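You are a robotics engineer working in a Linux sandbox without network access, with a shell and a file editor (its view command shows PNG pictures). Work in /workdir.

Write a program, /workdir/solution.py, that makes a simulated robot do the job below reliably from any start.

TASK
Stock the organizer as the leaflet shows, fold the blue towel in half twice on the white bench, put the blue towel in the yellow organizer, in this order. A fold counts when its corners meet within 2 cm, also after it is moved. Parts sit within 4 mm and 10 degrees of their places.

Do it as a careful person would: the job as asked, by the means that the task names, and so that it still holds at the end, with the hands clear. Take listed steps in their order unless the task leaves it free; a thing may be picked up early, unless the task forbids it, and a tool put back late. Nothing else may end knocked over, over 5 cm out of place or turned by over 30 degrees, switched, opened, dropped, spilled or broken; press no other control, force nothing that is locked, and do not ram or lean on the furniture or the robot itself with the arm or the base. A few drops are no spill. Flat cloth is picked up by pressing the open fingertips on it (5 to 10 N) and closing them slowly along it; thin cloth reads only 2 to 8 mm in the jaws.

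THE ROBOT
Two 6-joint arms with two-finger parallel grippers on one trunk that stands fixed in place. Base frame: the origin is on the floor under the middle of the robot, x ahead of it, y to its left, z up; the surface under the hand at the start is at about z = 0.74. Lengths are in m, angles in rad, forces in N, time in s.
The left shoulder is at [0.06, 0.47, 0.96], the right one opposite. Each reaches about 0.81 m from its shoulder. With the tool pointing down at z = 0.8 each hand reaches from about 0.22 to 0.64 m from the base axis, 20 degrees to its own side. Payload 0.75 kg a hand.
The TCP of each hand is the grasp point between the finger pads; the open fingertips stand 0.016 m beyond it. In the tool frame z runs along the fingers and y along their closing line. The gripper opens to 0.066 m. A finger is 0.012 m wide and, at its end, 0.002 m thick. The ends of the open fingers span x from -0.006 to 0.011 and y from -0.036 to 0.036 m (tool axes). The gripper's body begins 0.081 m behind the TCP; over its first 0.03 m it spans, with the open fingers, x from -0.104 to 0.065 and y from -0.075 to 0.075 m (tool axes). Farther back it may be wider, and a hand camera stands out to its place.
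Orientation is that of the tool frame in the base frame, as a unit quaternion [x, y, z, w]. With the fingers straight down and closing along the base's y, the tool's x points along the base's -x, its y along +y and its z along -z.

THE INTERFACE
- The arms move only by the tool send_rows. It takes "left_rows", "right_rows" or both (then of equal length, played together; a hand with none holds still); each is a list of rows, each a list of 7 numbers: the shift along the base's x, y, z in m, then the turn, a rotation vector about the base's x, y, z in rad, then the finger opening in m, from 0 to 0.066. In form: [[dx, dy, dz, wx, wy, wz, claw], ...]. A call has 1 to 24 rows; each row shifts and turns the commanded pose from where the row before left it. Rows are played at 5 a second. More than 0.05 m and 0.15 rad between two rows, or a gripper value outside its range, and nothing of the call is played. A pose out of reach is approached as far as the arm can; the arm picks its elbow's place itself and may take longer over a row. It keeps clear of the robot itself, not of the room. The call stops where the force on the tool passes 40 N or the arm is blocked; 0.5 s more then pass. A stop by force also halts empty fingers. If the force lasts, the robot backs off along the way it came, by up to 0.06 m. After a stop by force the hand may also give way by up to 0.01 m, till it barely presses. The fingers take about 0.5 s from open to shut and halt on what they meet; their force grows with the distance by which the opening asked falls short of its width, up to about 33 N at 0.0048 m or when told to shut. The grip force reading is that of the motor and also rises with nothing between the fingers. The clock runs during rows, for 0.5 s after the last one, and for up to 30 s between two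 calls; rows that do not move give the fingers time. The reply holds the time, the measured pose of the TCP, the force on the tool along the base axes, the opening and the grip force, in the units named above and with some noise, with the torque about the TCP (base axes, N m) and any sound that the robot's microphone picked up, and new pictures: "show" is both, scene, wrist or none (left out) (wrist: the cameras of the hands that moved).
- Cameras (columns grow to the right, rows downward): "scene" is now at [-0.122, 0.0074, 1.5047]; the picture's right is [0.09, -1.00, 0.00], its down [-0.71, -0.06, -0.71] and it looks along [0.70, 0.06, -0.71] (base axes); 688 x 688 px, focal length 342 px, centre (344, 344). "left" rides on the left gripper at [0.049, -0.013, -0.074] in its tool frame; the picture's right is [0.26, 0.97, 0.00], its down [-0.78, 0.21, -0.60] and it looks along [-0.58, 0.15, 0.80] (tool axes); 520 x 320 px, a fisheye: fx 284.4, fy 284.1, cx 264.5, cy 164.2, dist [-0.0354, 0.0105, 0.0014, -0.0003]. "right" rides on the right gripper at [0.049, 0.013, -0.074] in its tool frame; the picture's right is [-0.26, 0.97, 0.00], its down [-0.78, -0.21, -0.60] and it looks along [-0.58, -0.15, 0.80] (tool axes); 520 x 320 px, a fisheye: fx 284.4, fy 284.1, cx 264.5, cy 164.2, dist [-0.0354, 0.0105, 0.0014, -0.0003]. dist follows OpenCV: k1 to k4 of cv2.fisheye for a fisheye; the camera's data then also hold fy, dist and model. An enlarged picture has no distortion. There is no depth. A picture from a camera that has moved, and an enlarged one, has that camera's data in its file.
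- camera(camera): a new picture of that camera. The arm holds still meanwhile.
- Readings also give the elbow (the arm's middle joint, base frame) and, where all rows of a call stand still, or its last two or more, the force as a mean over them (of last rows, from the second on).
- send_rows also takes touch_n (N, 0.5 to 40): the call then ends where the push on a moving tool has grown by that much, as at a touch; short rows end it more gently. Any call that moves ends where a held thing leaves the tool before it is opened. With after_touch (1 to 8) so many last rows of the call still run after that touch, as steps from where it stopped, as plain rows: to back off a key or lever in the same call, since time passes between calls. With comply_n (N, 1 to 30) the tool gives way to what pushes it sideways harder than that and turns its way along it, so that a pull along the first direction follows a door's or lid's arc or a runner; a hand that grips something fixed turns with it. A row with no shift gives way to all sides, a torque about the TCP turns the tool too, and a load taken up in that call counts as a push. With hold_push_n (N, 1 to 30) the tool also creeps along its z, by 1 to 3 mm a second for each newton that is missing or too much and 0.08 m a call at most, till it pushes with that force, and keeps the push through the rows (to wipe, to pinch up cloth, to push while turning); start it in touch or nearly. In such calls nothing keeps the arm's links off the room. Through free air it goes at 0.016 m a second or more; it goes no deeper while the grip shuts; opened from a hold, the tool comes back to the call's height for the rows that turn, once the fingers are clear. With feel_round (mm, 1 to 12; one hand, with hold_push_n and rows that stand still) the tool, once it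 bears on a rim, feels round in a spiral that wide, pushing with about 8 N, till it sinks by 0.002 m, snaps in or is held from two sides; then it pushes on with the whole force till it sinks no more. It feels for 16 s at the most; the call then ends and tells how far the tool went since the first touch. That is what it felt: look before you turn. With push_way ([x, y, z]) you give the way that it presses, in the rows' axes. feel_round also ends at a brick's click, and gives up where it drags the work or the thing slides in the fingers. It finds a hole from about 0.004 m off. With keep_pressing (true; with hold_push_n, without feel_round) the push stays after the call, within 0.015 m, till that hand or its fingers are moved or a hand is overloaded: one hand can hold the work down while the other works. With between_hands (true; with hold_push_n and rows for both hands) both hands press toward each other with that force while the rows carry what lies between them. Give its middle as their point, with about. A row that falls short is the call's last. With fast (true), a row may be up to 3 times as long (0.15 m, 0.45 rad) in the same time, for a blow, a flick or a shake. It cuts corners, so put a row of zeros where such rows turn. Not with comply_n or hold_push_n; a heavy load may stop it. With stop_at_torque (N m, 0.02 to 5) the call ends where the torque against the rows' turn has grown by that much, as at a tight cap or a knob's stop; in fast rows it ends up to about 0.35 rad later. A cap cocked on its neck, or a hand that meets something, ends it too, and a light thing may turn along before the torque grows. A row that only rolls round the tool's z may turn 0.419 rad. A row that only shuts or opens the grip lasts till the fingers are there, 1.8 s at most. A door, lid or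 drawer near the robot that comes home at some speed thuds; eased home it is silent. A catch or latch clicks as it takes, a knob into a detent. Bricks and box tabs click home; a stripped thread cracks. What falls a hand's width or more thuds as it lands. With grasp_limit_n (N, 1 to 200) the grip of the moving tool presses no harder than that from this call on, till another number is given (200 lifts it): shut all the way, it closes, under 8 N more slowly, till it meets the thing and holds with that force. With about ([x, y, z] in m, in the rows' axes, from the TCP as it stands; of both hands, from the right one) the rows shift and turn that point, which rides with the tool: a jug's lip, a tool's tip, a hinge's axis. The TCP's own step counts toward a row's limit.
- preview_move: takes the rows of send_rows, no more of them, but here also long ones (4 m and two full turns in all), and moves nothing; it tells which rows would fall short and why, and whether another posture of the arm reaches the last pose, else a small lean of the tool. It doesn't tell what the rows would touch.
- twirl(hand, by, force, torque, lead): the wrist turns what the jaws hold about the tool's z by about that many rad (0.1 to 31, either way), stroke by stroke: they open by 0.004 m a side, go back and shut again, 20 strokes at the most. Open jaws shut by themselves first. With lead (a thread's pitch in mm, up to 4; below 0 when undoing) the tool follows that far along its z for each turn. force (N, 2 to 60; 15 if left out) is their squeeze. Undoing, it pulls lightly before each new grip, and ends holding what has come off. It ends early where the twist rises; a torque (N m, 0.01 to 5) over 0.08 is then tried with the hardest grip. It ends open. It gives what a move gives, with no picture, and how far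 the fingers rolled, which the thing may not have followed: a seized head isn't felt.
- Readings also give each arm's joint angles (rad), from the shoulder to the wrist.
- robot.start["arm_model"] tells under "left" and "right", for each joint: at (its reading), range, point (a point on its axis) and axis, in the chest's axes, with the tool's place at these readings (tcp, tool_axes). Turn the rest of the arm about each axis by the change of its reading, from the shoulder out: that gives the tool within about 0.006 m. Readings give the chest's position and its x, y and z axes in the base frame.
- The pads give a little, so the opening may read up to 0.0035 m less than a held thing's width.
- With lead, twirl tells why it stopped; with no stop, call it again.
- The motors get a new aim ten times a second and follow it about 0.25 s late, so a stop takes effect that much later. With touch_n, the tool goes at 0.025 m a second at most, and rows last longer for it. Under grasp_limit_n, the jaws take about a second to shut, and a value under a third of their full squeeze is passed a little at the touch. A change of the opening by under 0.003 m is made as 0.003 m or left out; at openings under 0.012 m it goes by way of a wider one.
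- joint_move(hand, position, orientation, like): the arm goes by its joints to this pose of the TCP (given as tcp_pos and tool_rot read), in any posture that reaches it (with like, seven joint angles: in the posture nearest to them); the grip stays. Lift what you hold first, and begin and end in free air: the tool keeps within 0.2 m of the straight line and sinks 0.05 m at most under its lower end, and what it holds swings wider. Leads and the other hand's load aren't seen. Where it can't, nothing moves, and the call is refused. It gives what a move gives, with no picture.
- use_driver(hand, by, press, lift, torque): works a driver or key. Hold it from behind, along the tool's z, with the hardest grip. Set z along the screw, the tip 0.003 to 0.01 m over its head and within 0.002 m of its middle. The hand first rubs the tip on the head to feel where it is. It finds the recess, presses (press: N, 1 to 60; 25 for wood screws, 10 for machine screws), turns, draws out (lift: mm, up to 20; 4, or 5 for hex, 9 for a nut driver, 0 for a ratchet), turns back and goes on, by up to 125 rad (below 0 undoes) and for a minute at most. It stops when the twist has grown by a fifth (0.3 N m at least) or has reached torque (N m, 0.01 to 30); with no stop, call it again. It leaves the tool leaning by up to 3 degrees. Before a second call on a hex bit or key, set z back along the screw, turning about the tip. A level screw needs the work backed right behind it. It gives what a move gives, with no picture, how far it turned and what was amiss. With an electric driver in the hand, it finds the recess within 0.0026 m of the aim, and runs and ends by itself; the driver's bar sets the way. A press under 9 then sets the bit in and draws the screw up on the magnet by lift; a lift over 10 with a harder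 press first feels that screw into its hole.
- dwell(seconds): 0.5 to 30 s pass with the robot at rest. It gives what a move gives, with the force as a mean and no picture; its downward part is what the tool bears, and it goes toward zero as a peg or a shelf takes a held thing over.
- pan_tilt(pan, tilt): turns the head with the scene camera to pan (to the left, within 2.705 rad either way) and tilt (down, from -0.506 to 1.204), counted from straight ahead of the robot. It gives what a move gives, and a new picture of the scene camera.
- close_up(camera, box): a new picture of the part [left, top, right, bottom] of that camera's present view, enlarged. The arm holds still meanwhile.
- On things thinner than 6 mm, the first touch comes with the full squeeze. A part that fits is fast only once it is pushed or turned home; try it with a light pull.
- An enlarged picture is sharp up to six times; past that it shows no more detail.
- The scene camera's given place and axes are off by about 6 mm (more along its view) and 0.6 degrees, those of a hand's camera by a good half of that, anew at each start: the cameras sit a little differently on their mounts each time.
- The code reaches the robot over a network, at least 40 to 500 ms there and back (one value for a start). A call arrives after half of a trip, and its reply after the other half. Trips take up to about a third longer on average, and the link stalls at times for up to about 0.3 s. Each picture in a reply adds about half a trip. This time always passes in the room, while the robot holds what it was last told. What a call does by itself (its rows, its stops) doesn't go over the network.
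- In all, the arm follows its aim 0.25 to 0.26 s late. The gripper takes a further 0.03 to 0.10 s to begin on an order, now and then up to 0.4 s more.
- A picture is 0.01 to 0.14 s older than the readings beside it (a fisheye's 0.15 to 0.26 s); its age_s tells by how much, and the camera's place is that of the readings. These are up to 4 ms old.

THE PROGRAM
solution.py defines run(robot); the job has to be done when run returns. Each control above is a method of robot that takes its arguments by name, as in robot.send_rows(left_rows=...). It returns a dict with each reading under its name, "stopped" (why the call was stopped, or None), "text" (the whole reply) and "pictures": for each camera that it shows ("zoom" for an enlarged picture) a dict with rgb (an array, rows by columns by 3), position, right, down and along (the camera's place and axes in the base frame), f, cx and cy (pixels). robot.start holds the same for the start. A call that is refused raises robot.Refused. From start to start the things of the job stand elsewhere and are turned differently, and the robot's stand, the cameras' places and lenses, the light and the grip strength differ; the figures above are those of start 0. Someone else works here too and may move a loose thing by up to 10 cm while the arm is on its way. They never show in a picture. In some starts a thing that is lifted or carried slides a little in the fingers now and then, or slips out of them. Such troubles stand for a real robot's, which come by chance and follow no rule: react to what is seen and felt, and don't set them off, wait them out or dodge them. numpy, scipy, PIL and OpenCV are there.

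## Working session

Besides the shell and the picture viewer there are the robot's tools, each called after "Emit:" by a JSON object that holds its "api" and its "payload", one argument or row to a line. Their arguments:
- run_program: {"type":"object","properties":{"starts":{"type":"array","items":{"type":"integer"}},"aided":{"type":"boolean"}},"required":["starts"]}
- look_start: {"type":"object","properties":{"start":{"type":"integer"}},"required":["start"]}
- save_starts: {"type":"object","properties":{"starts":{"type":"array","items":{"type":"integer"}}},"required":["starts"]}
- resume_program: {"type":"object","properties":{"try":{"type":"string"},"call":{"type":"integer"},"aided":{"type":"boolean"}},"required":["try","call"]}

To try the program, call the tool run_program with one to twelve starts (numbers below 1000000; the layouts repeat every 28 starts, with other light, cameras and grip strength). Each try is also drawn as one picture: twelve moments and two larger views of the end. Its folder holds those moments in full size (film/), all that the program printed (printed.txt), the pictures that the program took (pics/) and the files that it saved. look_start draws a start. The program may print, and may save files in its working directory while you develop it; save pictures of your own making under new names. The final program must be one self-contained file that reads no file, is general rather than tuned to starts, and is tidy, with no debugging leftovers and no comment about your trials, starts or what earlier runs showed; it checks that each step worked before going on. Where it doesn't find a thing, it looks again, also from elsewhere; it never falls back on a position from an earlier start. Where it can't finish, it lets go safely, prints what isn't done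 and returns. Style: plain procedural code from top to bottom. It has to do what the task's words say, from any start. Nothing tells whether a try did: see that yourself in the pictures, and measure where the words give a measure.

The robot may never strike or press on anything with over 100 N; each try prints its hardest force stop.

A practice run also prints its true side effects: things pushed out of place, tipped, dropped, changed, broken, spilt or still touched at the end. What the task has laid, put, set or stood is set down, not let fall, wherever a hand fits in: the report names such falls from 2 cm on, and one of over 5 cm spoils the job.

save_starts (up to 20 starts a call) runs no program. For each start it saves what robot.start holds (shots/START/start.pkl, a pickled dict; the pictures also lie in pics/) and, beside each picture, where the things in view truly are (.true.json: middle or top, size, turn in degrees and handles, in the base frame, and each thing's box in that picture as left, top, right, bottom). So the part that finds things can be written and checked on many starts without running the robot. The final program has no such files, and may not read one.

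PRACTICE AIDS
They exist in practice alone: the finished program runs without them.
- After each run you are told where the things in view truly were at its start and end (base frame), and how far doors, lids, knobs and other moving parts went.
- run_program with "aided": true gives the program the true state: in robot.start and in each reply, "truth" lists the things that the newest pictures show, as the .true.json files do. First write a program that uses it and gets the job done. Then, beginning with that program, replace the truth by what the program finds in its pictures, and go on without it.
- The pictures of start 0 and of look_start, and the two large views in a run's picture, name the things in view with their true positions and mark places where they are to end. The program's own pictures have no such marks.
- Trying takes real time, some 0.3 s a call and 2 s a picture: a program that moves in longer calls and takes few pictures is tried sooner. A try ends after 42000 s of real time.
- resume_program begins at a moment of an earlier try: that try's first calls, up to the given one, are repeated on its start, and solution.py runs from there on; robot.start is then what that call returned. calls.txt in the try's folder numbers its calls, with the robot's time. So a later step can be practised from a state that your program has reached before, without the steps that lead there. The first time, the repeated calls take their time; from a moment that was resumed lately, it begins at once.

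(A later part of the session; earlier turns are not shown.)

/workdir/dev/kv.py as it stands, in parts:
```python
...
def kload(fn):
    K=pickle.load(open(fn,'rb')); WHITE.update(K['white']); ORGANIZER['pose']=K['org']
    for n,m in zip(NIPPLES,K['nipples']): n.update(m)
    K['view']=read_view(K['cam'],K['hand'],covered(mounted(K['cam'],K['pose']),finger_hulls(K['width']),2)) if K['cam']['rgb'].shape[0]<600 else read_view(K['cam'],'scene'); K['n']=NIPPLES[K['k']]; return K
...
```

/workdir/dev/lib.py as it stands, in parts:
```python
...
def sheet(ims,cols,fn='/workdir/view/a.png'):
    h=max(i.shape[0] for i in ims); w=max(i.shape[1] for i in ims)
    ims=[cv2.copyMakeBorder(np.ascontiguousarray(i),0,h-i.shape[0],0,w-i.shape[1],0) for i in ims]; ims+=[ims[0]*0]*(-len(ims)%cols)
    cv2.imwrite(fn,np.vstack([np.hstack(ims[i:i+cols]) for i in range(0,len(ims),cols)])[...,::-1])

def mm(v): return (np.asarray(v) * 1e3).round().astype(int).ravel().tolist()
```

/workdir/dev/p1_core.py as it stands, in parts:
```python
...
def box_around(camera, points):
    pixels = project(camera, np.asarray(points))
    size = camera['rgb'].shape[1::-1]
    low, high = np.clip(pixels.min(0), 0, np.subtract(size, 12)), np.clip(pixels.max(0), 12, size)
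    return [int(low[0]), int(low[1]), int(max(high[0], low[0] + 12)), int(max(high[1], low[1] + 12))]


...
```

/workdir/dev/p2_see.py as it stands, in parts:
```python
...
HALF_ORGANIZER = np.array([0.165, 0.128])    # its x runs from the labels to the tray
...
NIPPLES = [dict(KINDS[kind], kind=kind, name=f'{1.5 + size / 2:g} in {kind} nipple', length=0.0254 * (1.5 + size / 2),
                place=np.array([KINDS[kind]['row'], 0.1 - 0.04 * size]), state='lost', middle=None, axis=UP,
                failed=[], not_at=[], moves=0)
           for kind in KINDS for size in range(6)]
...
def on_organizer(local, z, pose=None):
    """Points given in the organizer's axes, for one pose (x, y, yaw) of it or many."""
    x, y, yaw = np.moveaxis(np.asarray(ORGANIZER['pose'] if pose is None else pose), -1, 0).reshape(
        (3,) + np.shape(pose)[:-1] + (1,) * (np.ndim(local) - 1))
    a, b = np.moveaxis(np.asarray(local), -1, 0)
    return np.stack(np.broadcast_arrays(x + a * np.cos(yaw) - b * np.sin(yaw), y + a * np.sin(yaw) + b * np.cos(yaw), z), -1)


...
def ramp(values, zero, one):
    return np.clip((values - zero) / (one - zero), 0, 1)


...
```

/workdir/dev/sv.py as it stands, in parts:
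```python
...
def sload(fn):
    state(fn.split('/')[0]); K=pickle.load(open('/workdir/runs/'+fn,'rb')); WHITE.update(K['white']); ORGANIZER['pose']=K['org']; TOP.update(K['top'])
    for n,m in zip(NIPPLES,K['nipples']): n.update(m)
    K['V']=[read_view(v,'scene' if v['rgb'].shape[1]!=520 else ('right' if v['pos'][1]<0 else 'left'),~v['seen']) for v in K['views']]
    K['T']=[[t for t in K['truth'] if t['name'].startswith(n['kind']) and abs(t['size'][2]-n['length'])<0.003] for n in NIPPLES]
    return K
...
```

```bash
cd /workdir; cat dev/p5_towel.py
```

```text
# ---------------------------------------------------------------- seeing the towel

CLOTH = BENCH + 0.002
SIDES = np.array([0.297, 0.333])
# Where the towel is, where grips on it have failed, toward which heading its corners lie while it is folded, and how often it was handled.
TOWEL = {'middle': np.array([0.5, 0.3]), 'missed': [], 'loose': None, 'steps': 0}


def is_blue(rgb):
    colour = cv2.GaussianBlur(rgb.astype(np.float32), (0, 0), 0.7)
    return (colour[..., 2] > 1.25 * colour[..., 0] + 4) & (colour[..., 2] > 1.05 * colour[..., 1])


def area_of(outline):
    return cross(outline, np.roll(outline, -1, 0)).sum() / 2


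def centre_of(outline):
    ahead = np.roll(outline, -1, 0)
    return cross(outline, ahead) @ (outline + ahead) / (6 * area_of(outline))


def towel_outline(camera):
    """The outline of the towel on the bench, counterclockwise in steps of 2 mm."""
    grid = level_grid((0.55, 0.2), 0.68, 0.001, CLOTH)[260:-300]
    blue = is_blue(sample(camera, grid)) & (grid[..., :2] @ TOP['inward'][1] > TOP['edges'][1])
    blue = cv2.morphologyEx(blue.astype(np.uint8), cv2.MORPH_CLOSE, np.ones((3, 3)))
    contours = cv2.findContours(blue, cv2.RETR_EXTERNAL, cv2.CHAIN_APPROX_NONE)[0]
    contour = max(contours, key=cv2.contourArea, default=None)
    if contour is None or cv2.contourArea(contour) < 4000:
        return None
    points = grid[contour[:, 0, 1], contour[:, 0, 0], :2]
    points = (np.roll(points, 1, 0) + points + np.roll(points, -1, 0)) / 3
    if area_of(points) < 0:
        points = points[::-1]
    along = np.r_[0, np.cumsum(norm(np.diff(points, axis=0)))]
    return np.column_stack([np.interp(np.arange(0, along[-1], 0.002), along, points[:, k]) for k in (0, 1)])


def outline_corners(outline):
    """The points of the outline that can be taken between the fingers, with how much each is like a true corner."""
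    ahead, behind = np.roll(outline, -14, 0) - outline, np.roll(outline, 14, 0) - outline
    angles = np.arctan2(cross(ahead, behind), (ahead * behind).sum(1)) % (2 * np.pi)
    found = []
    for index in np.argsort(angles):
        if angles[index] > 2.45:
            break
        if any(norm(outline[index] - other['point']) < 0.04 for other in found):
            continue
        straight = []
        for way in (1, -1):
            side = outline[(index + way * np.arange(2, 160)) % len(outline)]
            lengths = [n for n in range(8, 158, 6) if np.abs(cross(side[:n] - side[0], unit(side[n] - side[0]))).max() < 0.004]
            straight.append(0.002 * max(lengths, default=4))
        square = np.exp(-((angles[index] - np.pi / 2) / 0.6) ** 2)
        found.append({'point': outline[index], 'inward': unit(unit(ahead[index]) + unit(behind[index])),
                      'angle': angles[index], 'straight': straight,
                      'quality': square * (0.4 + 0.3 * sum(min(length / 0.15, 1) for length in straight))})
    return found


def edge_length(pair):
    return norm(pair['left']['point'] - pair['right']['point'])


def frame_of(pair):
    """The ways along the edge between two corners, from right to left, and away from the robot."""
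    along = unit(pair['left']['point'] - pair['right']['point'])
    return along, np.array([along[1], -along[0]])


def box_of(outline):
    """The smallest box round an outline: its middle, its long and short side and the long one's heading."""
    middle, (a, b), angle = cv2.minAreaRect(outline.astype(np.float32))
    return np.array(middle), max(a, b), min(a, b), np.radians(angle) + np.pi / 2 * (b > a)


def fit_sides(outline):
    """Where the outline's four sides meet, counterclockwise from near right, how much of each corner is missing, and how crooked the sides are."""
    middle, _, _, angle = box_of(outline)
    turn = rot_z(wrap(4 * angle) / 4)[:2, :2]
    local = (outline - middle) @ turn
    room, lines, crooked = np.abs(local).max(0) - np.abs(local), [], 0
    for axis, sign in ((0, -1), (1, -1), (0, 1), (1, 1)):
        points = local[(sign * local[:, axis] > 0) & (room[:, axis] < 0.06) & (room[:, 1 - axis] > 0.035)]
        if len(points) < 20:
            return None, np.full(4, np.inf), np.inf
        slope, offset = np.polyfit(points[:, 1 - axis], points[:, axis], 1)
        crooked = max(crooked, np.abs(points[:, axis] - slope * points[:, 1 - axis] - offset).max())
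        lines.append(np.r_[np.roll([1, -slope], axis), -offset])
    meets = np.cross(lines, np.roll(lines, -1, 0))
    corners = middle + meets[:, :2] / meets[:, 2:] @ turn.T
    return corners, cKDTree(outline).query(corners)[0], crooked


def side_lengths(corners):
    """The lengths of the near, right, far and left side."""
    return norm(corners - np.roll(corners, 1, 0))


def look_at_towel(robot):
    """The towel's outline in the scene camera's view."""
    stand_aside(robot)
    middle = at(TOWEL['middle'], CLOTH)
    for half in (0.25, 0.36, 0.6, 0.3):
        camera = scene_zoom(robot, middle, half)
        outline = towel_outline(camera)
        if outline is not None:
            middle = at(centre_of(outline), CLOTH)
            pixels = project(camera, np.column_stack([outline, np.full(len(outline), CLOTH)]))
            if pixels.min() > 4 and (pixels.max(0) < np.subtract(camera['rgb'].shape[1::-1], 5)).all():
                TOWEL['middle'] = middle[:2]
                TOWEL['camera'] = camera  #dev
                learn_offset(outline)  #dev
                return outline
    raise GiveUp('the towel is not to be seen')


def corner_in(camera, corner, within=0.025):
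    """Where a camera shows this corner, or None."""
    grid = level_grid(corner['point'], within + 0.007, 0.0005, CLOTH)
    blue = cv2.morphologyEx(is_blue(sample(camera, grid)).astype(np.uint8), cv2.MORPH_OPEN, np.ones((3, 3)))
    shifts = grid[blue > 0, :2] - corner['point']
    if len(shifts) < 200:
        return None
    depth = shifts @ corner['inward'] + 0.3 * np.abs(cross(shifts, corner['inward']))
    shift = shifts[depth < depth.min() + 0.001].mean(0)
    return corner['point'] + shift if norm(shift) < within else None


def edge_in(camera, point, front, level=CLOTH):
    """How far beyond a point a camera shows the towel's edge that faces this heading. Or None."""
    steps = np.stack(np.meshgrid(np.arange(0.025, -0.025, -0.0005), np.arange(-0.025, 0.025, 0.001)), -1)
    blue = is_blue(sample(camera, on_organizer(steps, level, np.r_[point, front])))
    rows = blue.any(1) & ~blue[:, 0]
    return np.percentile(steps[0, np.argmax(blue[rows], 1), 0], 70) if rows.sum() > 15 else None


def stack_spread(camera, corner, inward, level):
    """How far apart a camera shows the layers at a corner of the folded towel, along its two sides:
    from the steps in the outline, and from the dark lines that edges draw on the layers under them."""
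    steps = np.stack(np.meshgrid(*[np.arange(-0.03, 0.07, 0.0005)] * 2, indexing='ij'), -1)
    patch = sample(camera, on_organizer(steps, level, np.r_[corner, inward - np.pi / 4]))
    blue = cv2.morphologyEx(is_blue(patch).astype(np.uint8), cv2.MORPH_CLOSE, np.ones((5, 5)))
    if blue.mean() < 0.1:
        return np.full(2, np.inf)
    rim = max(cv2.findContours(blue, cv2.RETR_EXTERNAL, cv2.CHAIN_APPROX_NONE)[0], key=cv2.contourArea)[:, 0, ::-1].astype(float)
    rim = sum(np.roll(rim if area_of(rim) > 0 else rim[::-1], shift, 0) for shift in (-1, 0, 1)) / 3
    ahead, behind = unit(np.roll(rim, -7, 0) - rim), unit(np.roll(rim, 7, 0) - rim)
    found = rim[(cross(ahead, behind) > 0) & ((ahead * behind).sum(1) > -0.77) & (rim.max(1) < 190)]
    if not len(found):
        return np.full(2, np.inf)
    grey, inmost = cv2.GaussianBlur(patch.sum(2).astype(np.float32), (0, 0), 0.8), found.max(0)
    for axis, shape in enumerate(((1, 9), (9, 1))):
        dark = cv2.blur(cv2.morphologyEx(grey, cv2.MORPH_BLACKHAT, np.ones(shape)) / grey.clip(1), shape)
        dark = np.moveaxis((dark > 0.08) & (blue > 0), axis, 0)[min(int(found[:, axis].max()) + 16, 190):][:50]
        inmost[1 - axis] = max(inmost[1 - axis], np.median((dark * np.arange(len(blue))).max(1)))
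    return 0.0005 * (inmost - found.min(0))


def spread_at(robot, corners, k, level=CLOTH):
    """How far apart the layers lie at one of the four corners, along the side that follows it and the one before it."""
    inward = bearing(unit(corners[[(k + 1) % 4, k - 1]] - corners[k]).sum(0))
    camera = scene_zoom(robot, at(corners[k] + 0.028 * heading(inward), level), 0.075)
    dump(camera, 'stack'); log('   stack', k, stack_spread(camera, corners[k], inward, level).round(3))
    return stack_spread(camera, corners[k], inward, level)


# ---------------------------------------------------------------- handling cloth

BODY_RIMS = np.array([np.add(middle, np.multiply(half, (x, y, 1))) for middle, half in BODY for x in (-1, 1)
                      for y in np.linspace(-1, 1, int(half[1] / 0.012) + 1)])


def leaning(hand, point, axes, toward, angles, tip=None):
    """The poses with the fingertips at a point that lean further by these angles toward a heading, and which of them are possible."""
    axes = rot_z(toward) @ rot_y(-angles) @ rot_z(-toward) @ axes
    positions = point - np.einsum('nij,nj->ni', axes, low_tip(axes) if tip is None else tip + 0 * axes[:, 0])
    fine = reaches(hand, positions, axes) & reaches(hand, positions - 0.008 * UP, axes)
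    return positions, axes, fine & (sunk(TOP['heights'], BODY_RIMS, positions, axes) < -0.006)


def reaching(hand, point, yaw, lean=0, pitch=0, toward=None, most=1.2, tip=None):
    """The pose with the fingertips at a point that leans so much, or more or less toward a heading as the reach asks for. Or None."""
    toward = bearing(point - SHOULDER[hand]) if toward is None else toward
    more = np.arange(-max(lean, 0), most, 0.02)
    positions, axes, fine = leaning(hand, point, rot_y(pitch) @ tool(yaw, lean), toward, more, tip)
    best = np.argmin(np.abs(more) + 25 * strain(hand, positions, axes) + 10 * ~fine)
    return (positions[best], axes[best]) if fine.any() else None


def level_tips(hand, point, yaw, lean=0, most=0.8):
    """As reaching, with both fingertips at the same height."""
    outward = heading(yaw) @ (point - SHOULDER[hand])[:2] > 0
    return reaching(hand, point, yaw, lean, 0, yaw if outward else yaw + np.pi, most - lean if outward else min(most, 0.5))


def effort(hand, pose):
    return np.arccos(min(-pose[1][2, 2], 1)) + 15 * strain(hand, *pose)


def rolled(pose, yaw, angle):
    """The pose turned about its fingertips so that the finger to the left of the heading yaw stands higher."""
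    axes = rot(angle * at(heading(yaw), 0)) @ pose[1]
    return pose[0] + (pose[1] - axes) @ low_tip(axes), axes


def tips(hand):
    return point_of(hand, ARM[hand]['tip'])


def holds_cloth(hand):
    return 'tip' in ARM[hand] and ARM[hand]['width'] > 0.0008


def follow_on(robot, paths, **options):
    """Follows the paths to their ends, also where the joints' friction is read as a force and stops the call."""
    count, done = max(map(len, paths.values())), 0
    paths = {hand: [tcp(hand)] + path + path[-1:] * (count - len(path)) for hand, path in paths.items()}
    for _ in range(3):
        reply = follow(robot, {hand: path[done + 1:] for hand, path in paths.items()}, **options)
        if not reply['stopped']:
            break
        done = min(np.argmin(sum(norm([pose[0] for pose in path] - tcp(hand)[0]) for hand, path in paths.items())), count - 1)
    return reply


def hover(robot, grips, show='wrist'):
    """Brings each hand's open fingertips over the pose of its grip. Returns the hands' cameras."""
    paths = {}
    for hand, grip in grips.items():
        (position, axes), path = grip['pose'], [tcp(hand)]
        if norm((path[0][0] - position)[:2]) > 0.05:
            path += line(hand, path[-1], (at(position, 0.89) - 0.03 * axes[:, 2] * [1, 1, 0], axes), 0.048)
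        paths[hand] = path[1:] + line(hand, path[-1], (position + 0.035 * UP, axes), 0.048)
        ARM[hand]['grip'] = grip['opening']
    if not show:
        return follow_on(robot, paths)
    pictures = follow_on(robot, {hand: path + path[-1:] * 3 for hand, path in paths.items()}, show=show)['pictures']
    return {hand: hand_camera(pictures[hand], hand, ARM[hand]['read'], ARM[hand]['error']) if hand in pictures
            else hand_view(robot, hand) for hand in grips}


def press_down(robot, grips, within=None):
    """Sets the fingertips down from just over their poses, making up for where the joints' friction leaves them."""
    poses = {hand: grip['pose'] for hand, grip in grips.items()}
    follow(robot, {hand: line(hand, tcp(hand), (position + (0.005 if within else 0.01) * UP, axes), 0.02) for hand, (position, axes) in poses.items()})
    for hand, (position, axes) in poses.items() if within else ():
        log('    over', mm(tcp(hand)[0] - position))
        aim(robot, hand, low_tip(axes), position + axes @ low_tip(axes), within)
        log('    aimed', mm(tcp(hand)[0] + tcp(hand)[1] @ low_tip(axes) - position - axes @ low_tip(axes)))
    depths = {hand: np.interp(norm(tcp(hand)[0] - SHOULDER[hand]), [0.35, 0.55], [0.004, 0.007]) for hand in grips}
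    if within:
        follow(robot, {hand: [(at(tcp(hand)[0], position[2] - depths[hand] / 2), tcp(hand)[1])] for hand, (position, _) in poses.items()})
    else:
        follow(robot, {hand: line(hand, tcp(hand), (position - at(0.5 * (tcp(hand)[0] - position), depths[hand]), axes), 0.007)
                       for hand, (position, axes) in poses.items()})
    for hand, grip in grips.items():
        ARM[hand].update(tip=low_tip(grip['pose'][1]), yaw=grip['yaw'], lean=grip.get('lean', 0), pitch=0, inner=grip.get('inner', 0))
    log('    down', *[(mm(tips(hand) - p - a @ low_tip(a)), mm(turn_between(a, tcp(hand)[1]))) for hand, (p, a) in poses.items()])


def bear_down(robot, grips, push):
    """Builds up the push under the fingertips and makes up for how the soft arms bend under it, so that both fingers bear alike."""
    for turns, ahead in enumerate((push, 0, 0, 0, 0)):
        commands, slants = {}, []
        for hand, grip in grips.items():
            (position, axes), outward = tcp(hand), at(unit((tcp(hand)[0] - SHOULDER[hand])[:2]), 0)
            slants.append(axes[2, 1] - grip['pose'][1][2, 1])
            turn = 0.002 * ahead * np.cross(UP, outward) + 1.3 * slants[-1] * np.cross(UP, axes[:, 1])
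            commands[hand] = [(-0.0008 * share * ahead * outward, rot(share * turn) @ DOWN) for share in (0, 0.3, 0.6, 1, 1)]
        log('    bear', *[(mm(tips(hand) - grip['pose'][0] - grip['pose'][1] @ ARM[hand]['tip']), mm(slant), int(ARM[hand]['force'][2])) for slant, (hand, grip) in zip(slants, grips.items())])
        if turns > 1 and np.abs(slants).max() < 0.004:
            break
        send(robot, commands, {hand: [ARM[hand]['grip']] * 4 for hand in grips}, hold_push_n=push, push_way=[0, 0, -1])


def rub(robot, goals, push, step=0.007):
    """Moves each hand's fingers slowly to an opening while their tips press and drift by a shift."""
< truncated lines 282-506 >
...s + np.arange(-4, 4) * np.pi / 4] for hand in ARM}
    options = {hand: [(yaw, poses) for yaw, poses in found if None not in poses and abs(yaw_of(hand, poses[-1]) - yaw_of(hand, poses[0]) - turn) < 1]
               for hand, found in options.items()}
    choices = [(min(min(map(hands_gap, left, right)), 0.06) - 0.01 * max(effort('left', pose) for pose in left)
                - 0.01 * max(effort('right', pose) for pose in right) - 0.002 * (abs(yaw_of('left', left[0])) + abs(yaw_of('right', right[0]) - 1)), a, b)
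               for a, left in options['left'] for b, right in options['right'] if min(map(hands_gap, left, right)) > 0.025]
    if not choices:
        return False
    yaws = dict(zip(ARM, max(choices)[1:]))
    paths = {hand: path(hand, yaw, int(max(norm(place - middle) / 0.02, abs(turn) / 0.1)) + 4) for hand, yaw in yaws.items()}
    log('   wheel', max(choices), axis, turn)
    grips = {hand: {'pose': (poses[0][0] + 0.002 * UP, poses[0][1]), 'yaw': yaws[hand], 'opening': 0} for hand, poses in paths.items()}
    hover(robot, grips, None)
    press_down(robot, grips)
    follow(robot, {hand: [(position + min(tips(hand)[2] - CLOTH - 0.002, 0.01) * UP, axes) for position, axes in poses[:1] * 2 + poses]
                   for hand, poses in paths.items()}, hold_push_n=8, push_way=[0, 0, -1])
    log('   wheeled', *[(mm(tcp(hand)[0] - paths[hand][-1][0]), ARM[hand]['force']) for hand in ARM])
    leave_cloth(robot, list(ARM))
    TOWEL['middle'] = place
    return True


# ---------------------------------------------------------------- pulling the towel open

def room_at(points):
    """How far points are inside the free part of the bench."""
    return np.min([bench_margin(points), organizer_gap(points), leaflet_gap(points)], axis=0)


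def within_reach(hand, points):
    return (0.2 < norm(points - SHOULDER[hand][:2])) & (norm(points - SHOULDER[hand][:2]) < 0.655)


def worth_trying(outline):
    """The outline's corners other than the ends of a fold, those counting less where a grip has failed."""
    return [dict(corner, quality=corner['quality'] * 0.2 ** sum(norm(corner['point'] - point) < 0.03 for point in TOWEL['missed']))
            for corner in outline_corners(outline) if TOWEL['loose'] is None or corner['inward'] @ heading(TOWEL['loose']) < -0.4]


def trail(body, way, lengths):
    """A flat thing is dragged by a point, its middle lying at body from there. Returns its turn and its travel."""
    arm = 1.2 * norm(body)
    before = wrap(bearing(-body) - way)
    after = 2 * np.arctan(np.tan(before / 2) * np.exp(-lengths / arm))
    return after - before, lengths + arm * np.log(np.cos(before / 2) ** 2 / np.cos(after / 2) ** 2)


def possible_drags(hand, hull, centre, corner):
    """For each drag by this corner that the room allows: its end, the towel's turn and the towel's travel."""
    point, lengths, drags = corner['point'], np.arange(0.04, 0.5, 0.025), []
    least = min(room_at(hull).min() - 0.02, 0.0)
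    for way in bearing(point - centre) + np.radians(np.arange(-90, 91, 10)):
        turns, travels = trail(centre - point, way, lengths)
        ends = point + lengths[:, None] * heading(way)
        hulls = ends[:, None] + (hull - point) @ np.swapaxes(rot_z(turns), 1, 2)[:, :2, :2]
        fine = (room_at(hulls).min(1) > least) & (room_at(ends) > 0.035) & within_reach(hand, ends) & (organizer_gap(ends) > 0.055)
        for k in range(np.argmin(np.r_[fine, False])):
            drags.append({'hand': hand, 'corner': corner, 'end': ends[k], 'turn': turns[k], 'travel': travels[k],
                          'way': way, 'hull': hulls[k], 'body': centre - point})
    return drags


def carried(drag, points):
    return drag['end'] + (points - drag['corner']['point']) @ rot_z(drag['turn'])[:2, :2].T


def plan_drag(outline, history):
    """The drag that pulls out the most cloth or brings a corner to the right hand, also counting the next one. Or None."""
    hull = cv2.approxPolyDP(cv2.convexHull(outline.astype(np.float32)), 0.006, True)[:, 0].astype(float)
    centre, corners = centre_of(outline), worth_trying(outline)
    for corner in corners:
        out = unit(corner['point'] - centre)
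        corner['short'] = max(norm(SIDES) - np.ptp(hull @ out), 0)
        corner['fresh'] = 1 / (1 + 3 * sum(weight * max(out @ way, 0) ** 4 for way, weight in history))

    def gain(drag):
        corner, right = drag['corner'], SHOULDER['right'][:2]
        spread = min(drag['travel'], 1.6 * corner['short'] + 0.02, 0.28)
        handed = ramp(norm(drag['end'] - right), 0.68, 0.6) - ramp(norm(corner['point'] - right), 0.68, 0.6)
        return corner['quality'] * corner['fresh'] * (spread + 0.25 * max(handed, 0)) * (1 - 0.25 * abs(drag['turn']))

    best = (0, None)
    for corner in corners:
        hand = next((hand for hand in ARM if can_take(hand, corner, 0)), None)
        drags = sorted(possible_drags(hand, hull, centre, corner) if hand else [], key=lambda drag: -gain(drag))
        for drag in drags[:6] + drags[6::12]:
            later = [0]
            for other in corners:
                moved = dict(other, point=carried(drag, other['point']))
                if other is not corner and other['quality'] > 0.25 and within_reach('left', moved['point']) and room_at(moved['point']) > 0.01:
                    later += map(gain, possible_drags('left', drag['hull'], carried(drag, centre), moved))
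            score = gain(drag) + 0.3 * max(later) + 0.1 * min(room_at(drag['hull']).min(), 0)
            if score > best[0]:
                best = (score, drag)
    return best[1]


def drag_towel(robot, drag):
    hand, corner = drag['hand'], drag['corner']
    if not take_corner(robot, hand, corner, drag['turn']):
        return False
    start, way = tips(hand)[:2], []
    length = norm(drag['end'] - start)
    for gone in np.linspace(0, length, 8)[1:]:
        way.append([*(start + gone * unit(drag['end'] - start)), CLOTH + min(0.014, 0.004 + 0.2 * (length - gone)),
                    ARM[hand]['yaw'] + trail(drag['body'], drag['way'], gone)[0]])
    lead_cloth(robot, {hand: way})
    smooth_out(robot, [hand])
    TOWEL['middle'] = carried(drag, corner['point'] + drag['body'])
    return True


def fold_corner():
    """Where the towel's near right corner is to lie for folding."""
    x = max(TOP['edges'][0] + 0.04, 0.3)
    return np.array([x, max(organizer_corners()[:, 1].max() + 0.04, np.interp(x, [0.3, 0.4], [0.01, -0.04]))])


def hang_out(robot, hand):
    """Lifts the towel by the one hand that holds it till it hangs free, and draws it out on the bench."""
    (x, y), start, yaw = fold_corner(), tips(hand)[:2], wrap(ARM[hand]['yaw'])
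    first, last = ((x + 0.1, y + 0.05), (x + 0.12, y + 0.42)) if hand == 'left' else ((x + 0.06, y + 0.08), (x + 0.16, y + 0.06))
    first, last, ARM[hand]['yaw'] = np.array(first), np.array(last), yaw
    end = -0.5 * SIDE[hand] + np.clip(yaw + 0.5 * SIDE[hand], -1.2, 1.2)
    ARM[hand]['lean'], TOWEL['loose'] = 0, None
    lead_cloth(robot, {hand: [[*start, max(tips(hand)[2], BENCH + 0.12), yaw], [start[0], max(start[1], first[1] - 0.1), BENCH + 0.35, end],
                              [*first, BENCH + 0.45, end]]}, 0.04)
    robot.dwell(seconds=1)
    lead_cloth(robot, {hand: [[*(first + share * (last - first)), BENCH + z, end]
                              for share, z in ((0.12, 0.39), (0.45, 0.24), (0.85, 0.08), (1, 0.02))]})
    smooth_out(robot, [hand])
    TOWEL['middle'] = (first + last) / 2


def shake_out(robot, outline):
    """Hangs a tangled towel from one point, which leaves a true corner lying free at its other end."""
    corners = sorted(worth_trying(outline), key=lambda corner: -corner['quality'])
    for hand, corner in [(hand, corner) for hand in ARM for corner in corners if corner['quality'] > 0.15 and can_take(hand, corner, 0)][:1]:
        if take_top_corner(robot, hand, corner, 0):
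            return hang_out(robot, hand)
    inside = outline[::10] + 0.03 * unit(centre_of(outline) - outline[::10])
    for hand in ARM:
        for point in inside[np.argsort(-room_at(inside))]:
            yaw = bearing(point - SHOULDER[hand][:2])
            pose = level_tips(hand, at(point, CLOTH + 0.003), yaw)
            if (pose is not None and (room_at(point) > 0.02 or beyond_tray(point) < -0.04)
                    and all(norm(point - missed) > 0.03 for missed in TOWEL['missed'])):
                grips = {hand: {'pose': pose, 'yaw': yaw, 'opening': OPEN, 'drift': (0, 0)}}
                hover(robot, grips)
                TOWEL['missed'].append(point)
                return close_on_cloth(robot, grips, step=0.013) and hang_out(robot, hand)
    raise GiveUp('the towel lies out of reach')


def turn_for(pair):
    return wrap(np.pi / 2 - bearing(pair['left']['point'] - pair['right']['point']))


def best_pair(outline):
    """The two corners, one for each hand, that most likely are the ends of one edge. Returns that likelihood too."""
    corners, best = worth_trying(outline), (0, None)
    for pair in ({'right': right, 'left': left} for right in corners for left in corners if left is not right):
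        edge, turn = bearing(pair['left']['point'] - pair['right']['point']), turn_for(pair)
        angles = np.array([wrap(edge - bearing(pair['right']['inward'])), wrap(bearing(pair['left']['inward']) - edge - np.pi)])
        square = np.exp(-np.sum(((angles * np.sign(angles.sum()) - np.pi / 4) / 0.55) ** 2))
        score = (np.sqrt(pair['left']['quality'] * pair['right']['quality']) * (0.25 + 0.75 * square) * (1 - 0.1 * abs(turn))
                 * ramp(edge_length(pair), 0.18, 0.27) * ramp(edge_length(pair), 0.36, 0.34)
                 * np.prod([ramp(norm(pair[hand]['point'] - SHOULDER[hand][:2]), 0.95, 0.58) for hand in ARM]))
        if score > best[0] and abs(turn) < 1.9 and all(can_take(hand, pair[hand], turn) for hand in ARM):
            best = (score, pair)
    return best


def lead_edge(robot, stations, width, y, step=0.03):
    """Carries the edge held by both hands through stations (x, z over the bench), square to the robot, so wide and about y."""
    edge = tips('left') - tips('right')
    start = np.r_[(tips('left') + tips('right')) / 2, norm(edge), wrap(bearing(edge) - np.pi / 2)]
    goals = np.array([[x, y, BENCH + z, width, 0] for x, z in stations])
    states = np.vstack([np.linspace(start, goals[0], 7)[1:], goals[1:]])
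    return lead_cloth(robot, {hand: [[*(state[:2] + SIDE[hand] * state[3] / 2 * heading(state[4] + np.pi / 2)), state[2],
                                      ARM[hand]['yaw'] + state[4] - start[4]] for state in states] for hand in ARM}, step)


def near_edge(y):
    return (TOP['edges'][0] - TOP['inward'][0, 1] * y) / TOP['inward'][0, 0]


def lay_over_edge(robot, hang, width, y, end, pitch=0):
    """Lowers the end of what hangs so long from the hands in front of the bench, and draws it over the edge onto the bench
    till the hands are at the end. So it comes to lie smooth, with nothing tucked under.
    With the left fingers pitched back, the layers between them bend less and stay even."""
    edge, rest = near_edge(y), hang - 0.06
    x = max(edge - 0.055, 0.215)
    lead_edge(robot, [(x + 0.04, hang + 0.005), (x - 0.005, hang + 0.005)], width, y)
    if pitch:
        lead_cloth(robot, {'left': [[*tips('left'), ARM['left']['yaw'], ARM['left']['lean'], pitch]]})
    note(robot.dwell(seconds=0.6))
    lead_edge(robot, [(x, rest)], width, y, 0.02)
    peek(robot, 'gap', at_=np.array([x + 0.03, y, BENCH + hang / 2]), half=0.22)
    return lead_edge(robot, [(edge + 0.25 * rest, 0.82 * rest), (edge + 0.68 * rest, 0.45 * rest + 0.01), (min(edge + rest, end - 0.04), 0.035),
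                             (end - 0.025, 0.016), (end, 0.01)], width, y, 0.025)


def drop_out(robot):
    """Lays the towel down after a hand has lost it."""
    for hand in ARM:
        if 'tip' in ARM[hand] and not holds_cloth(hand):
            let_go(robot, [hand])
    for hand in ARM:
        if 'tip' in ARM[hand]:
            stand_aside(robot)
            hang_out(robot, hand)


def span():
    return norm(tips('left') - tips('right'))


def draw_taut(robot):
    """Parts the hands till the edge between them holds them back."""
    def part(step):
        before = span()
        lead_cloth(robot, {'left': [[*(tips('left') + [0, step, 0]), ARM['left']['yaw']]]}, 0.008)
        log('     part', mm(span()), mm(span() - before), ARM['left']['force'])
        return span() - before

    while span() < 0.315 and part(0.015) > 0.009:
        pass
    part(-0.008)


def corner_again(robot, corner):
    """The corner as it lies now that the towel may have been shifted."""
    outline = towel_outline(scene_zoom(robot, at(corner['point'], CLOTH), 0.25))
    alike = [other for other in (outline_corners(outline) if outline is not None else [])
             if other['inward'] @ corner['inward'] > 0.7 and norm(other['point'] - corner['point']) < 0.07]
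    return min(alike, key=lambda other: norm(other['point'] - corner['point']), default=corner)


def spread_towel(robot, pair, take):
    """Hangs the towel from two corners and lays it on the bench with them far from the robot. Tells whether it took hold."""
    if not take(robot, 'right', pair['right'], turn_for(pair)):
        return False
    if not take(robot, 'left', corner_again(robot, pair['left']), turn_for(pair)):
        smooth_out(robot, ['right'])
        return False
    (near, right), width, TOWEL['loose'] = fold_corner(), np.clip(span() - 0.01, 0.2, 0.29), None
    log('   spread', mm(edge_length(pair)), mm(span()), [ARM[hand]['width'] for hand in ARM])
    if (lead_cloth(robot, {hand: [[*tips(hand)[:2], BENCH + 0.08, ARM[hand]['yaw']]] for hand in ARM})
            and lead_edge(robot, [(near, 0.33)], width, right + 0.012 + width / 2, 0.04)):
        draw_taut(robot)
    if not all(map(holds_cloth, ARM)):
        drop_out(robot)
        return True
    width, length = span(), SIDES[int(span() < 0.302)]
    y = right + 0.012 + width / 2
    end = min(near_edge(y) + length + 0.012, 0.045 + np.sqrt(0.73 ** 2 - (right + 0.482) ** 2))
    lay_over_edge(robot, length - 0.01, width, y, end)
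    peek(robot, 'laid', at_=np.array([end - 0.15, y, CLOTH]), half=0.24)
    for hand in ARM:
        ARM[hand]['inner'] = abs(ARM[hand]['inner']) * np.sign(heading(ARM[hand]['yaw'] + np.pi / 2) @ [-1, -SIDE[hand]])
    smooth_out(robot, list(ARM))
    TOWEL['middle'] = np.array([end - length / 2, y])
    return True


def pull_in(robot, outline):
    """Draws a towel that hangs over the bench's near edge farther onto it. Tells whether there was room."""
    middle, way = centre_of(outline), min(room_at(outline[outline[:, 0] > outline[:, 0].mean()] + [0.07, 0]).min() + 0.06, 0.07)
    point = middle + [0.25 * np.ptp(outline[:, 0]), 0]
    return way > 0.02 and any(shove(robot, place, place + [way, 0], 0) for place in (point, middle))
```

```bash
cd /workdir; ls runs/02[0-9]_*/s0*.pkl runs/01[0-9]_*/s0*.pkl 2>/dev/null; cat dev/lib.py; cat > dev/v32.py <<'EOF'
exec(open('/workdir/dev/sv.py').read())
import time
for fn in sys.argv[1:]:
    try: K=sload(fn)
    except Exception as e: print(fn,'ERR',e); continue
    lost=[k for k,n in enumerate(NIPPLES) if n['state']=='lost']
    print(fn,len(K['V']),[(NIPPLES[k]['name'],[(mm(t['centre']),round(t['tilt'])) for t in K['T'][k]],len(NIPPLES[k]['not_at'])) for k in lost])
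EOF
python3 dev/v32.py $(cd runs; ls 02[0-9]_*/s0*.pkl)
```

```text
runs/024_start3/s015.pkl
runs/024_start3/s018.pkl
runs/024_start3/s024.pkl
runs/024_start4/s005.pkl
runs/024_start4/s016.pkl
runs/024_start4/s022.pkl
runs/024_start4/s023.pkl
runs/024_start4/s024.pkl
runs/024_start4/s025.pkl
runs/024_start4/s026.pkl
runs/024_start4/s028.pkl
runs/024_start9/s054.pkl
runs/024_start9/s055.pkl
import sys,pickle,glob,json
exec(open('/workdir/dev/p1_core.py').read()); exec(open('/workdir/dev/p2_see.py').read()); exec(open('/workdir/dev/p3_stock.py').read())
np.set_printoptions(precision=4,suppress=True,linewidth=200)
def load(s):
    A,S,V=pickle.load(open(f'/workdir/cache/cal{s}.pkl','rb')); SCENE.update(S)
    for h in ARM: ARM[h].update(A[h])
    T=json.load(open(f'/workdir/shots/{s%28}/pics/000_scene.true.json'))['things']
    return V,T
def sheet(ims,cols,fn='/workdir/view/a.png'):
    h=max(i.shape[0] for i in ims); w=max(i.shape[1] for i in ims)
    ims=[cv2.copyMakeBorder(np.ascontiguousarray(i),0,h-i.shape[0],0,w-i.shape[1],0) for i in ims]; ims+=[ims[0]*0]*(-len(ims)%cols)
    cv2.imwrite(fn,np.vstack([np.hstack(ims[i:i+cols]) for i in range(0,len(ims),cols)])[...,::-1])

def mm(v): return (np.asarray(v) * 1e3).round().astype(int).ravel().tolist()
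024_start3/s015.pkl 3 [('3.5 in brass nipple', [([559, -346, 751], 90)], 0)]
024_start3/s018.pkl 3 [('3.5 in brass nipple', [([559, -346, 751], 90)], 2)]
024_start3/s024.pkl 3 [('3.5 in brass nipple', [([559, -346, 751], 90)], 7)]
024_start4/s005.pkl 3 [('2 in brass nipple', [([492, -514, 751], 90)], 0), ('2.5 in brass nipple', [([470, -574, 751], 90)], 0)]
024_start4/s016.pkl 3 [('2 in brass nipple', [([492, -514, 751], 90)], 1), ('4 in brass nipple', [([355, -243, 795], 0)], 0)]
024_start4/s022.pkl 4 [('4 in brass nipple', [([355, -243, 795], 0)], 1)]
024_start4/s023.pkl 4 [('4 in brass nipple', [([355, -243, 795], 0)], 2)]
024_start4/s024.pkl 4 [('2.5 in brass nipple', [([464, -571, 751], 90)], 1)]
024_start4/s025.pkl 4 [('2.5 in brass nipple', [([464, -571, 751], 90)], 4)]
024_start4/s026.pkl 4 [('2.5 in brass nipple', [([464, -571, 751], 90)], 7)]
024_start4/s028.pkl 3 [('2.5 in brass nipple', [([464, -571, 751], 90)], 8)]
024_start9/s054.pkl 3 [('4 in black nipple', [([676, -272, 753], 90)], 0)]
024_start9/s055.pkl 4 [('4 in black nipple', [([676, -272, 753], 90)], 1)]
```

```bash
cd /workdir; for r in runs/02[1-4]_start*; do echo $r $(grep -c "MOVE" $r/log.txt) S:$(grep -c SEARCH $r/log.txt) B:$(grep -c BACK $r/log.txt) $(grep TRUTH $r/log.txt | tail -1); done
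```

```text
runs/021_start0 3 S:0 B:0
runs/021_start1 3 S:0 B:0
runs/021_start2 3 S:0 B:0
runs/021_start7 3 S:0 B:0
runs/022_start0 12 S:0 B:0 425 TRUTH se:8/0 se:8/0 se:8/0 se:8/0 se:9/0 se:8/0 se:8/0 se:7/0 se:9/0 se:7/0 se:8/0 se:8/0
runs/022_start3 45 S:44 B:0 968 TRUTH lo:5/0 lo:7/0 lo:5/0 lo:6/0 lo:6/0 lo:6/0 lo:5/0 lo:5/0 lo:5/0 lo:6/0 lo:5/0 lo:5/0
runs/022_start4 45 S:13 B:0 1406 TRUTH se:3/0 lo:335/90 se:3/0 se:3/0 se:3/0 lo:29/0 lo:2/0 lo:4/0 lo:4/0 lo:3/90 lo:5/0 lo:4/0
runs/022_start6 45 S:15 B:19 1833 TRUTH se:6/0 se:6/0 se:5/0 se:7/0 se:6/0 se:7/0 se:6/0 se:4/0 se:4/0 se:7/0 lo:60/90 lo:7/0
runs/022_start8 17 S:1 B:4 852 TRUTH lo:513/0 se:10/0 se:9/0 se:8/0 se:6/0 se:4/0 se:10/0 se:10/0 se:9/0 se:7/0 se:7/0 se:4/0
runs/022_start9 24 S:5 B:8 1144 TRUTH se:6/0 se:5/0 se:6/0 se:7/0 se:4/0 se:6/0 se:5/0 lo:340/90 se:3/9 se:6/0 se:5/0 lo:284/90
runs/023_start6 0 S:0 B:0
runs/024_start3 10 S:8 B:0 384 TRUTH se:8/0 se:6/0 se:6/0 se:7/0 lo:170/90 se:7/0 lo:5/0 lo:8/0 lo:5/0 lo:7/0 lo:7/0 lo:7/0
runs/024_start4 13 S:13 B:0 460 TRUTH se:5/0 se:4/180 lo:565/90 se:5/0 se:4/0 lo:521/0 lo:2/0 lo:4/0 lo:4/0 lo:4/0 lo:5/0 lo:4/0
runs/024_start6 8 S:0 B:2 626 TRUTH se:7/0 se:6/0 se:7/0 se:7/0 se:7/0 lo:10/0 lo:7/0 lo:6/0 lo:7/0 lo:7/0 lo:6/0 lo:7/0
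runs/024_start8 15 S:0 B:0 621 TRUTH se:5/0 se:4/0 se:7/0 se:5/0 se:6/0 se:5/0 se:4/0 se:4/0 se:5/0 se:5/0 se:6/0 he:10/1
runs/024_start9 15 S:3 B:0 638 TRUTH se:5/0 se:7/0 se:6/0 se:7/0 se:7/0 se:4/0 se:7/0 se:6/0 se:7/0 se:7/0 se:5/0 lo:275/90
```

```bash
cd /workdir; cat runs/024_start8/log.txt | cut -c1-200 | head -120
```

```text
5 FOUND {'pose': array([0.4642, 0.0694, 0.0023])} {'pose': array([ 0.6865,  0.0169, -0.0262])}
5 TRUTH lo:4/0 lo:4/0 lo:4/0 lo:4/0 lo:4/0 lo:4/0 lo:4/0 lo:3/0 lo:4/0 lo:3/0 lo:4/0 lo:4/0
5 MOVE 1.5 in brass nipple right cost 4.7 (0.42, 0.018) [0.454  0.066  0.7631]
5     look pose [0, 0, 0] 0.00 seen 1.00
28   look 1.95 [-1.5, 0.2]
33     shut w 0.0198 [-1.2, 0.7, 0.8]
42     stood [-0.4, -1.0, 0.1]
44 MOVE 1.5 in brass nipple left cost 1.3 (0, 0.009) hole
51     look pose [0, 0, 0] 0.00 seen 1.00
57   look 1.47 [-2.9, -0.9]
64     shut w 0.0198 [-2.8, 2.0, -2.5]
64     look pose [0, 0, 0] 0.00 seen 1.44
68     over [0.0, -0.9, -1.6] dfoot [-0.5, 0.1, 0.4]
74       aimed [0.6, 0.5, 10.7]
76       sink [-2.9] [ 2.3 -2.2  4.7]
76       sink [-5.8] [ 2.3 -2.9  4.7]
76        True [-0.4, 1.0, -5.8]
78       end [1.0, 0.6, -16.9] [ 3.5 -2.8  4.7]
82 MOVE 2 in brass nipple right cost 2.1 (0.42, 0.018) hole
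86     look pose [0, 0, 0] 0.00 seen 1.00
95   look 1.85 [-1.0, 1.4]
102     shut w 0.02 [-0.4, -0.3, -0.1]
102     look pose [0, 0, 0] 0.00 seen 2.06
108     over [0.9, 1.6, -0.7] dfoot [0.6, -0.2, -0.6]
111       aimed [-0.7, 0.1, 4.4]
112       sink [0.5] [-2.7 -5.8  3.6]
113       sink [-0.2] [ -3.3 -10.    5. ]
113        False [-0.7, 1.8, -0.2]
114     over [-0.1, 0.3, 0.2] dfoot [-0.9, 0.0, 0.4]
118       aimed [-0.8, 0.2, 3.4]
119       sink [3.6] [3.4 7.3 3.7]
119        False [2.9, 0.7, 3.6]
120     over [0.0, 0.3, 0.9] dfoot [-0.1, 0.0, -0.5]
123       aimed [-0.7, 0.9, 5.5]
124       sink [2.0] [ 0.2 -0.3  3.5]
124        False [0.3, 1.0, 2.0]
125     look pose [0, 0, 0] 0.00 seen 2.06
125     over [0.1, -0.4, -0.9] dfoot [0.0, 0.0, -0.6]
130       aimed [-0.7, -1.4, 11.8]
132       sink [-0.7] [2.3 6.9 3.5]
132       sink [-3.8] [1.5 4.8 3.9]
133       sink [-7.0] [-1.9 -4.1  4.7]
133        True [-0.4, -1.3, -7.0]
135       end [0.9, -0.5, -18.0] [-0.7 -1.3  4.2]
138 MOVE 2.5 in brass nipple right cost 0.4 (0.3, 0.018) hole
138     look pose [0, 0, 0] 0.00 seen 1.00
144   look 1.93 [0.6, -0.5]
149     shut w 0.02 [0.4, -0.1, 1.1]
149     look pose [0, 0, 0] 0.00 seen 1.72
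156     over [-0.2, -0.0, -0.8] dfoot [-0.9, -0.4, -0.5]
160       aimed [-0.2, -0.2, 3.1]
161       sink [1.1] [2.6 8.  4. ]
161        False [2.3, 1.4, 1.1]
162     over [-0.2, 0.4, -0.1] dfoot [-0.6, 0.2, -0.1]
168       aimed [-1.2, 0.1, 7.0]
169       sink [0.9] [1.2 0.3 4.5]
170       sink [-0.4] [4.5 7.7 7.1]
170        False [2.3, 0.2, -0.4]
171     over [0.2, -0.1, -0.1] dfoot [0.5, 0.0, -0.2]
177       aimed [-2.2, 1.9, 3.6]
178       sink [1.0] [-0.9 -1.7  3.7]
178        False [0.0, 1.9, 1.0]
179     look pose [0, 0, 0] 0.00 seen 1.66
179     over [-0.1, 0.1, -0.1] dfoot [-0.5, -0.1, -1.4]
187       aimed [-1.2, -0.9, 8.9]
188       sink [1.6] [2.8 5.8 4.7]
188        False [0.6, -0.8, 1.6]
190     over [-0.3, -0.4, 0.3] dfoot [0.8, 0.5, 1.3]
192       aimed [-2.5, -0.1, 4.6]
194       sink [0.1] [1.6 0.9 3.8]
195       sink [-2.2] [1.5 3.8 4.9]
196       sink [-4.5] [3.5 6.1 3.4]
196        False [-1.4, 0.7, -4.5]
197     over [0.6, 0.5, -0.3] dfoot [-0.9, -0.8, 0.3]
203       aimed [0.2, 1.3, 8.8]
204       sink [-1.5] [3.3 7.3 4.2]
205       sink [-4.1] [0.7 1.5 5.1]
206       sink [-8.0] [-0.6  1.2  4.4]
206        True [-1.7, 0.3, -8.0]
207       end [-0.7, 0.7, -15.8] [-0.3 -1.8  3.5]
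210 MOVE 3 in brass nipple right cost 1.0 (0.15, 0.032) hole
210     look pose [-14, 4, 15] 0.11 seen 1.00
216   look 1.82 [0.6, 1.1]
223     shut w 0.0203 [-0.1, -0.0, -0.0]
223     look pose [0, 0, 0] 0.00 seen 1.42
229     over [-0.5, 0.2, -0.9] dfoot [-0.5, -0.4, -0.7]
231       aimed [-0.0, -0.3, 7.8]
232       sink [-3.2] [3.  6.  3.8]
233       sink [-6.4] [1.2 4.1 4.3]
233        True [-0.3, -1.3, -6.4]
234       end [0.9, 1.2, -18.3] [3.  7.6 3.3]
238 MOVE 3.5 in brass nipple right cost 0.8 (0.3, 0.032) hole
238     look pose [0, 0, 0] 0.00 seen 1.00
244   look 1.95 [1.0, -0.7]
253     shut w 0.02 [-1.4, -0.8, 0.7]
253     look pose [0, 0, 0] 0.00 seen 1.45
260     over [0.2, -0.7, -0.5] dfoot [-1.7, -0.1, -0.3]
265       aimed [-1.0, 0.3, 4.8]
267       sink [0.3] [2.2 4.2 4.8]
268       sink [-1.6] [1.7 4.3 5.1]
268        False [2.7, -0.3, -1.6]
269     over [0.1, 0.3, 0.0] dfoot [-0.2, -0.2, -0.7]
272       aimed [-1.1, 0.0, 6.5]
273       sink [-1.5] [2.2 3.1 4.3]
274       sink [-4.7] [1.8 4.6 4.3]
275       sink [-7.7] [2.6 4.5 4. ]
275        True [-1.7, -0.1, -7.7]
276       end [-0.0, 0.6, -16.5] [2.2 4.3 4. ]
279 MOVE 4 in brass nipple right cost 0.0 (0, 0.018) hole
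279     look pose [0, 0, 0] 0.00 seen 1.00
284   look 1.87 [0.5, -0.1]
292     shut w 0.0203 [-0.1, -1.0, 1.5]
292     look pose [0, 0, 0] 0.00 seen 1.24
296     over [0.2, -0.2, -0.9] dfoot [-0.6, 0.0, 0.2]
299       aimed [-0.4, -0.5, 7.6]
300       sink [-2.3] [2.9 5.1 4.6]
301       sink [-5.7] [3.1 3.7 3.8]
301        True [-0.3, -0.5, -5.7]
303       end [0.1, -0.8, -17.2] [3.4 4.5 3.8]
306 MOVE 1.5 in black nipple right cost 4.7 (0.42, 0.018) [0.454  0.066  0.7631]
```

```bash
cd /workdir; cat > dev/v33.py <<'EOF'
exec(open('/workdir/dev/sv.py').read())
ims=[]
for r in ('022_start6','022_start9','024_start8'):
    fn=glob.glob(f'/workdir/runs/{r}/k*_final.pkl')[0]; K=kload(fn); v=K['view']
    b=box_around(v,np.vstack([on_organizer((HALF_ORGANIZER+0.04)*[[1,1],[-1,-1],[1,-1],[-1,1]],z) for z in (0.74,0.85)]))
    c=lambda im:cv2.resize(im[b[1]:b[3],b[0]:b[2]],(600,480),interpolation=cv2.INTER_CUBIC)
    ims+=[c(v['rgb']),c((np.clip(v['classes'][...,1]*(1-ramp(v['colour'][...,0],0.75,0.95)),0,1)[...,None]*[255,200,0]+v['classes'][...,2:3]*[0,0,255]).astype(np.uint8))]
sheet(ims,2)
EOF
python3 dev/v33.py
```

```text
(no output)
```

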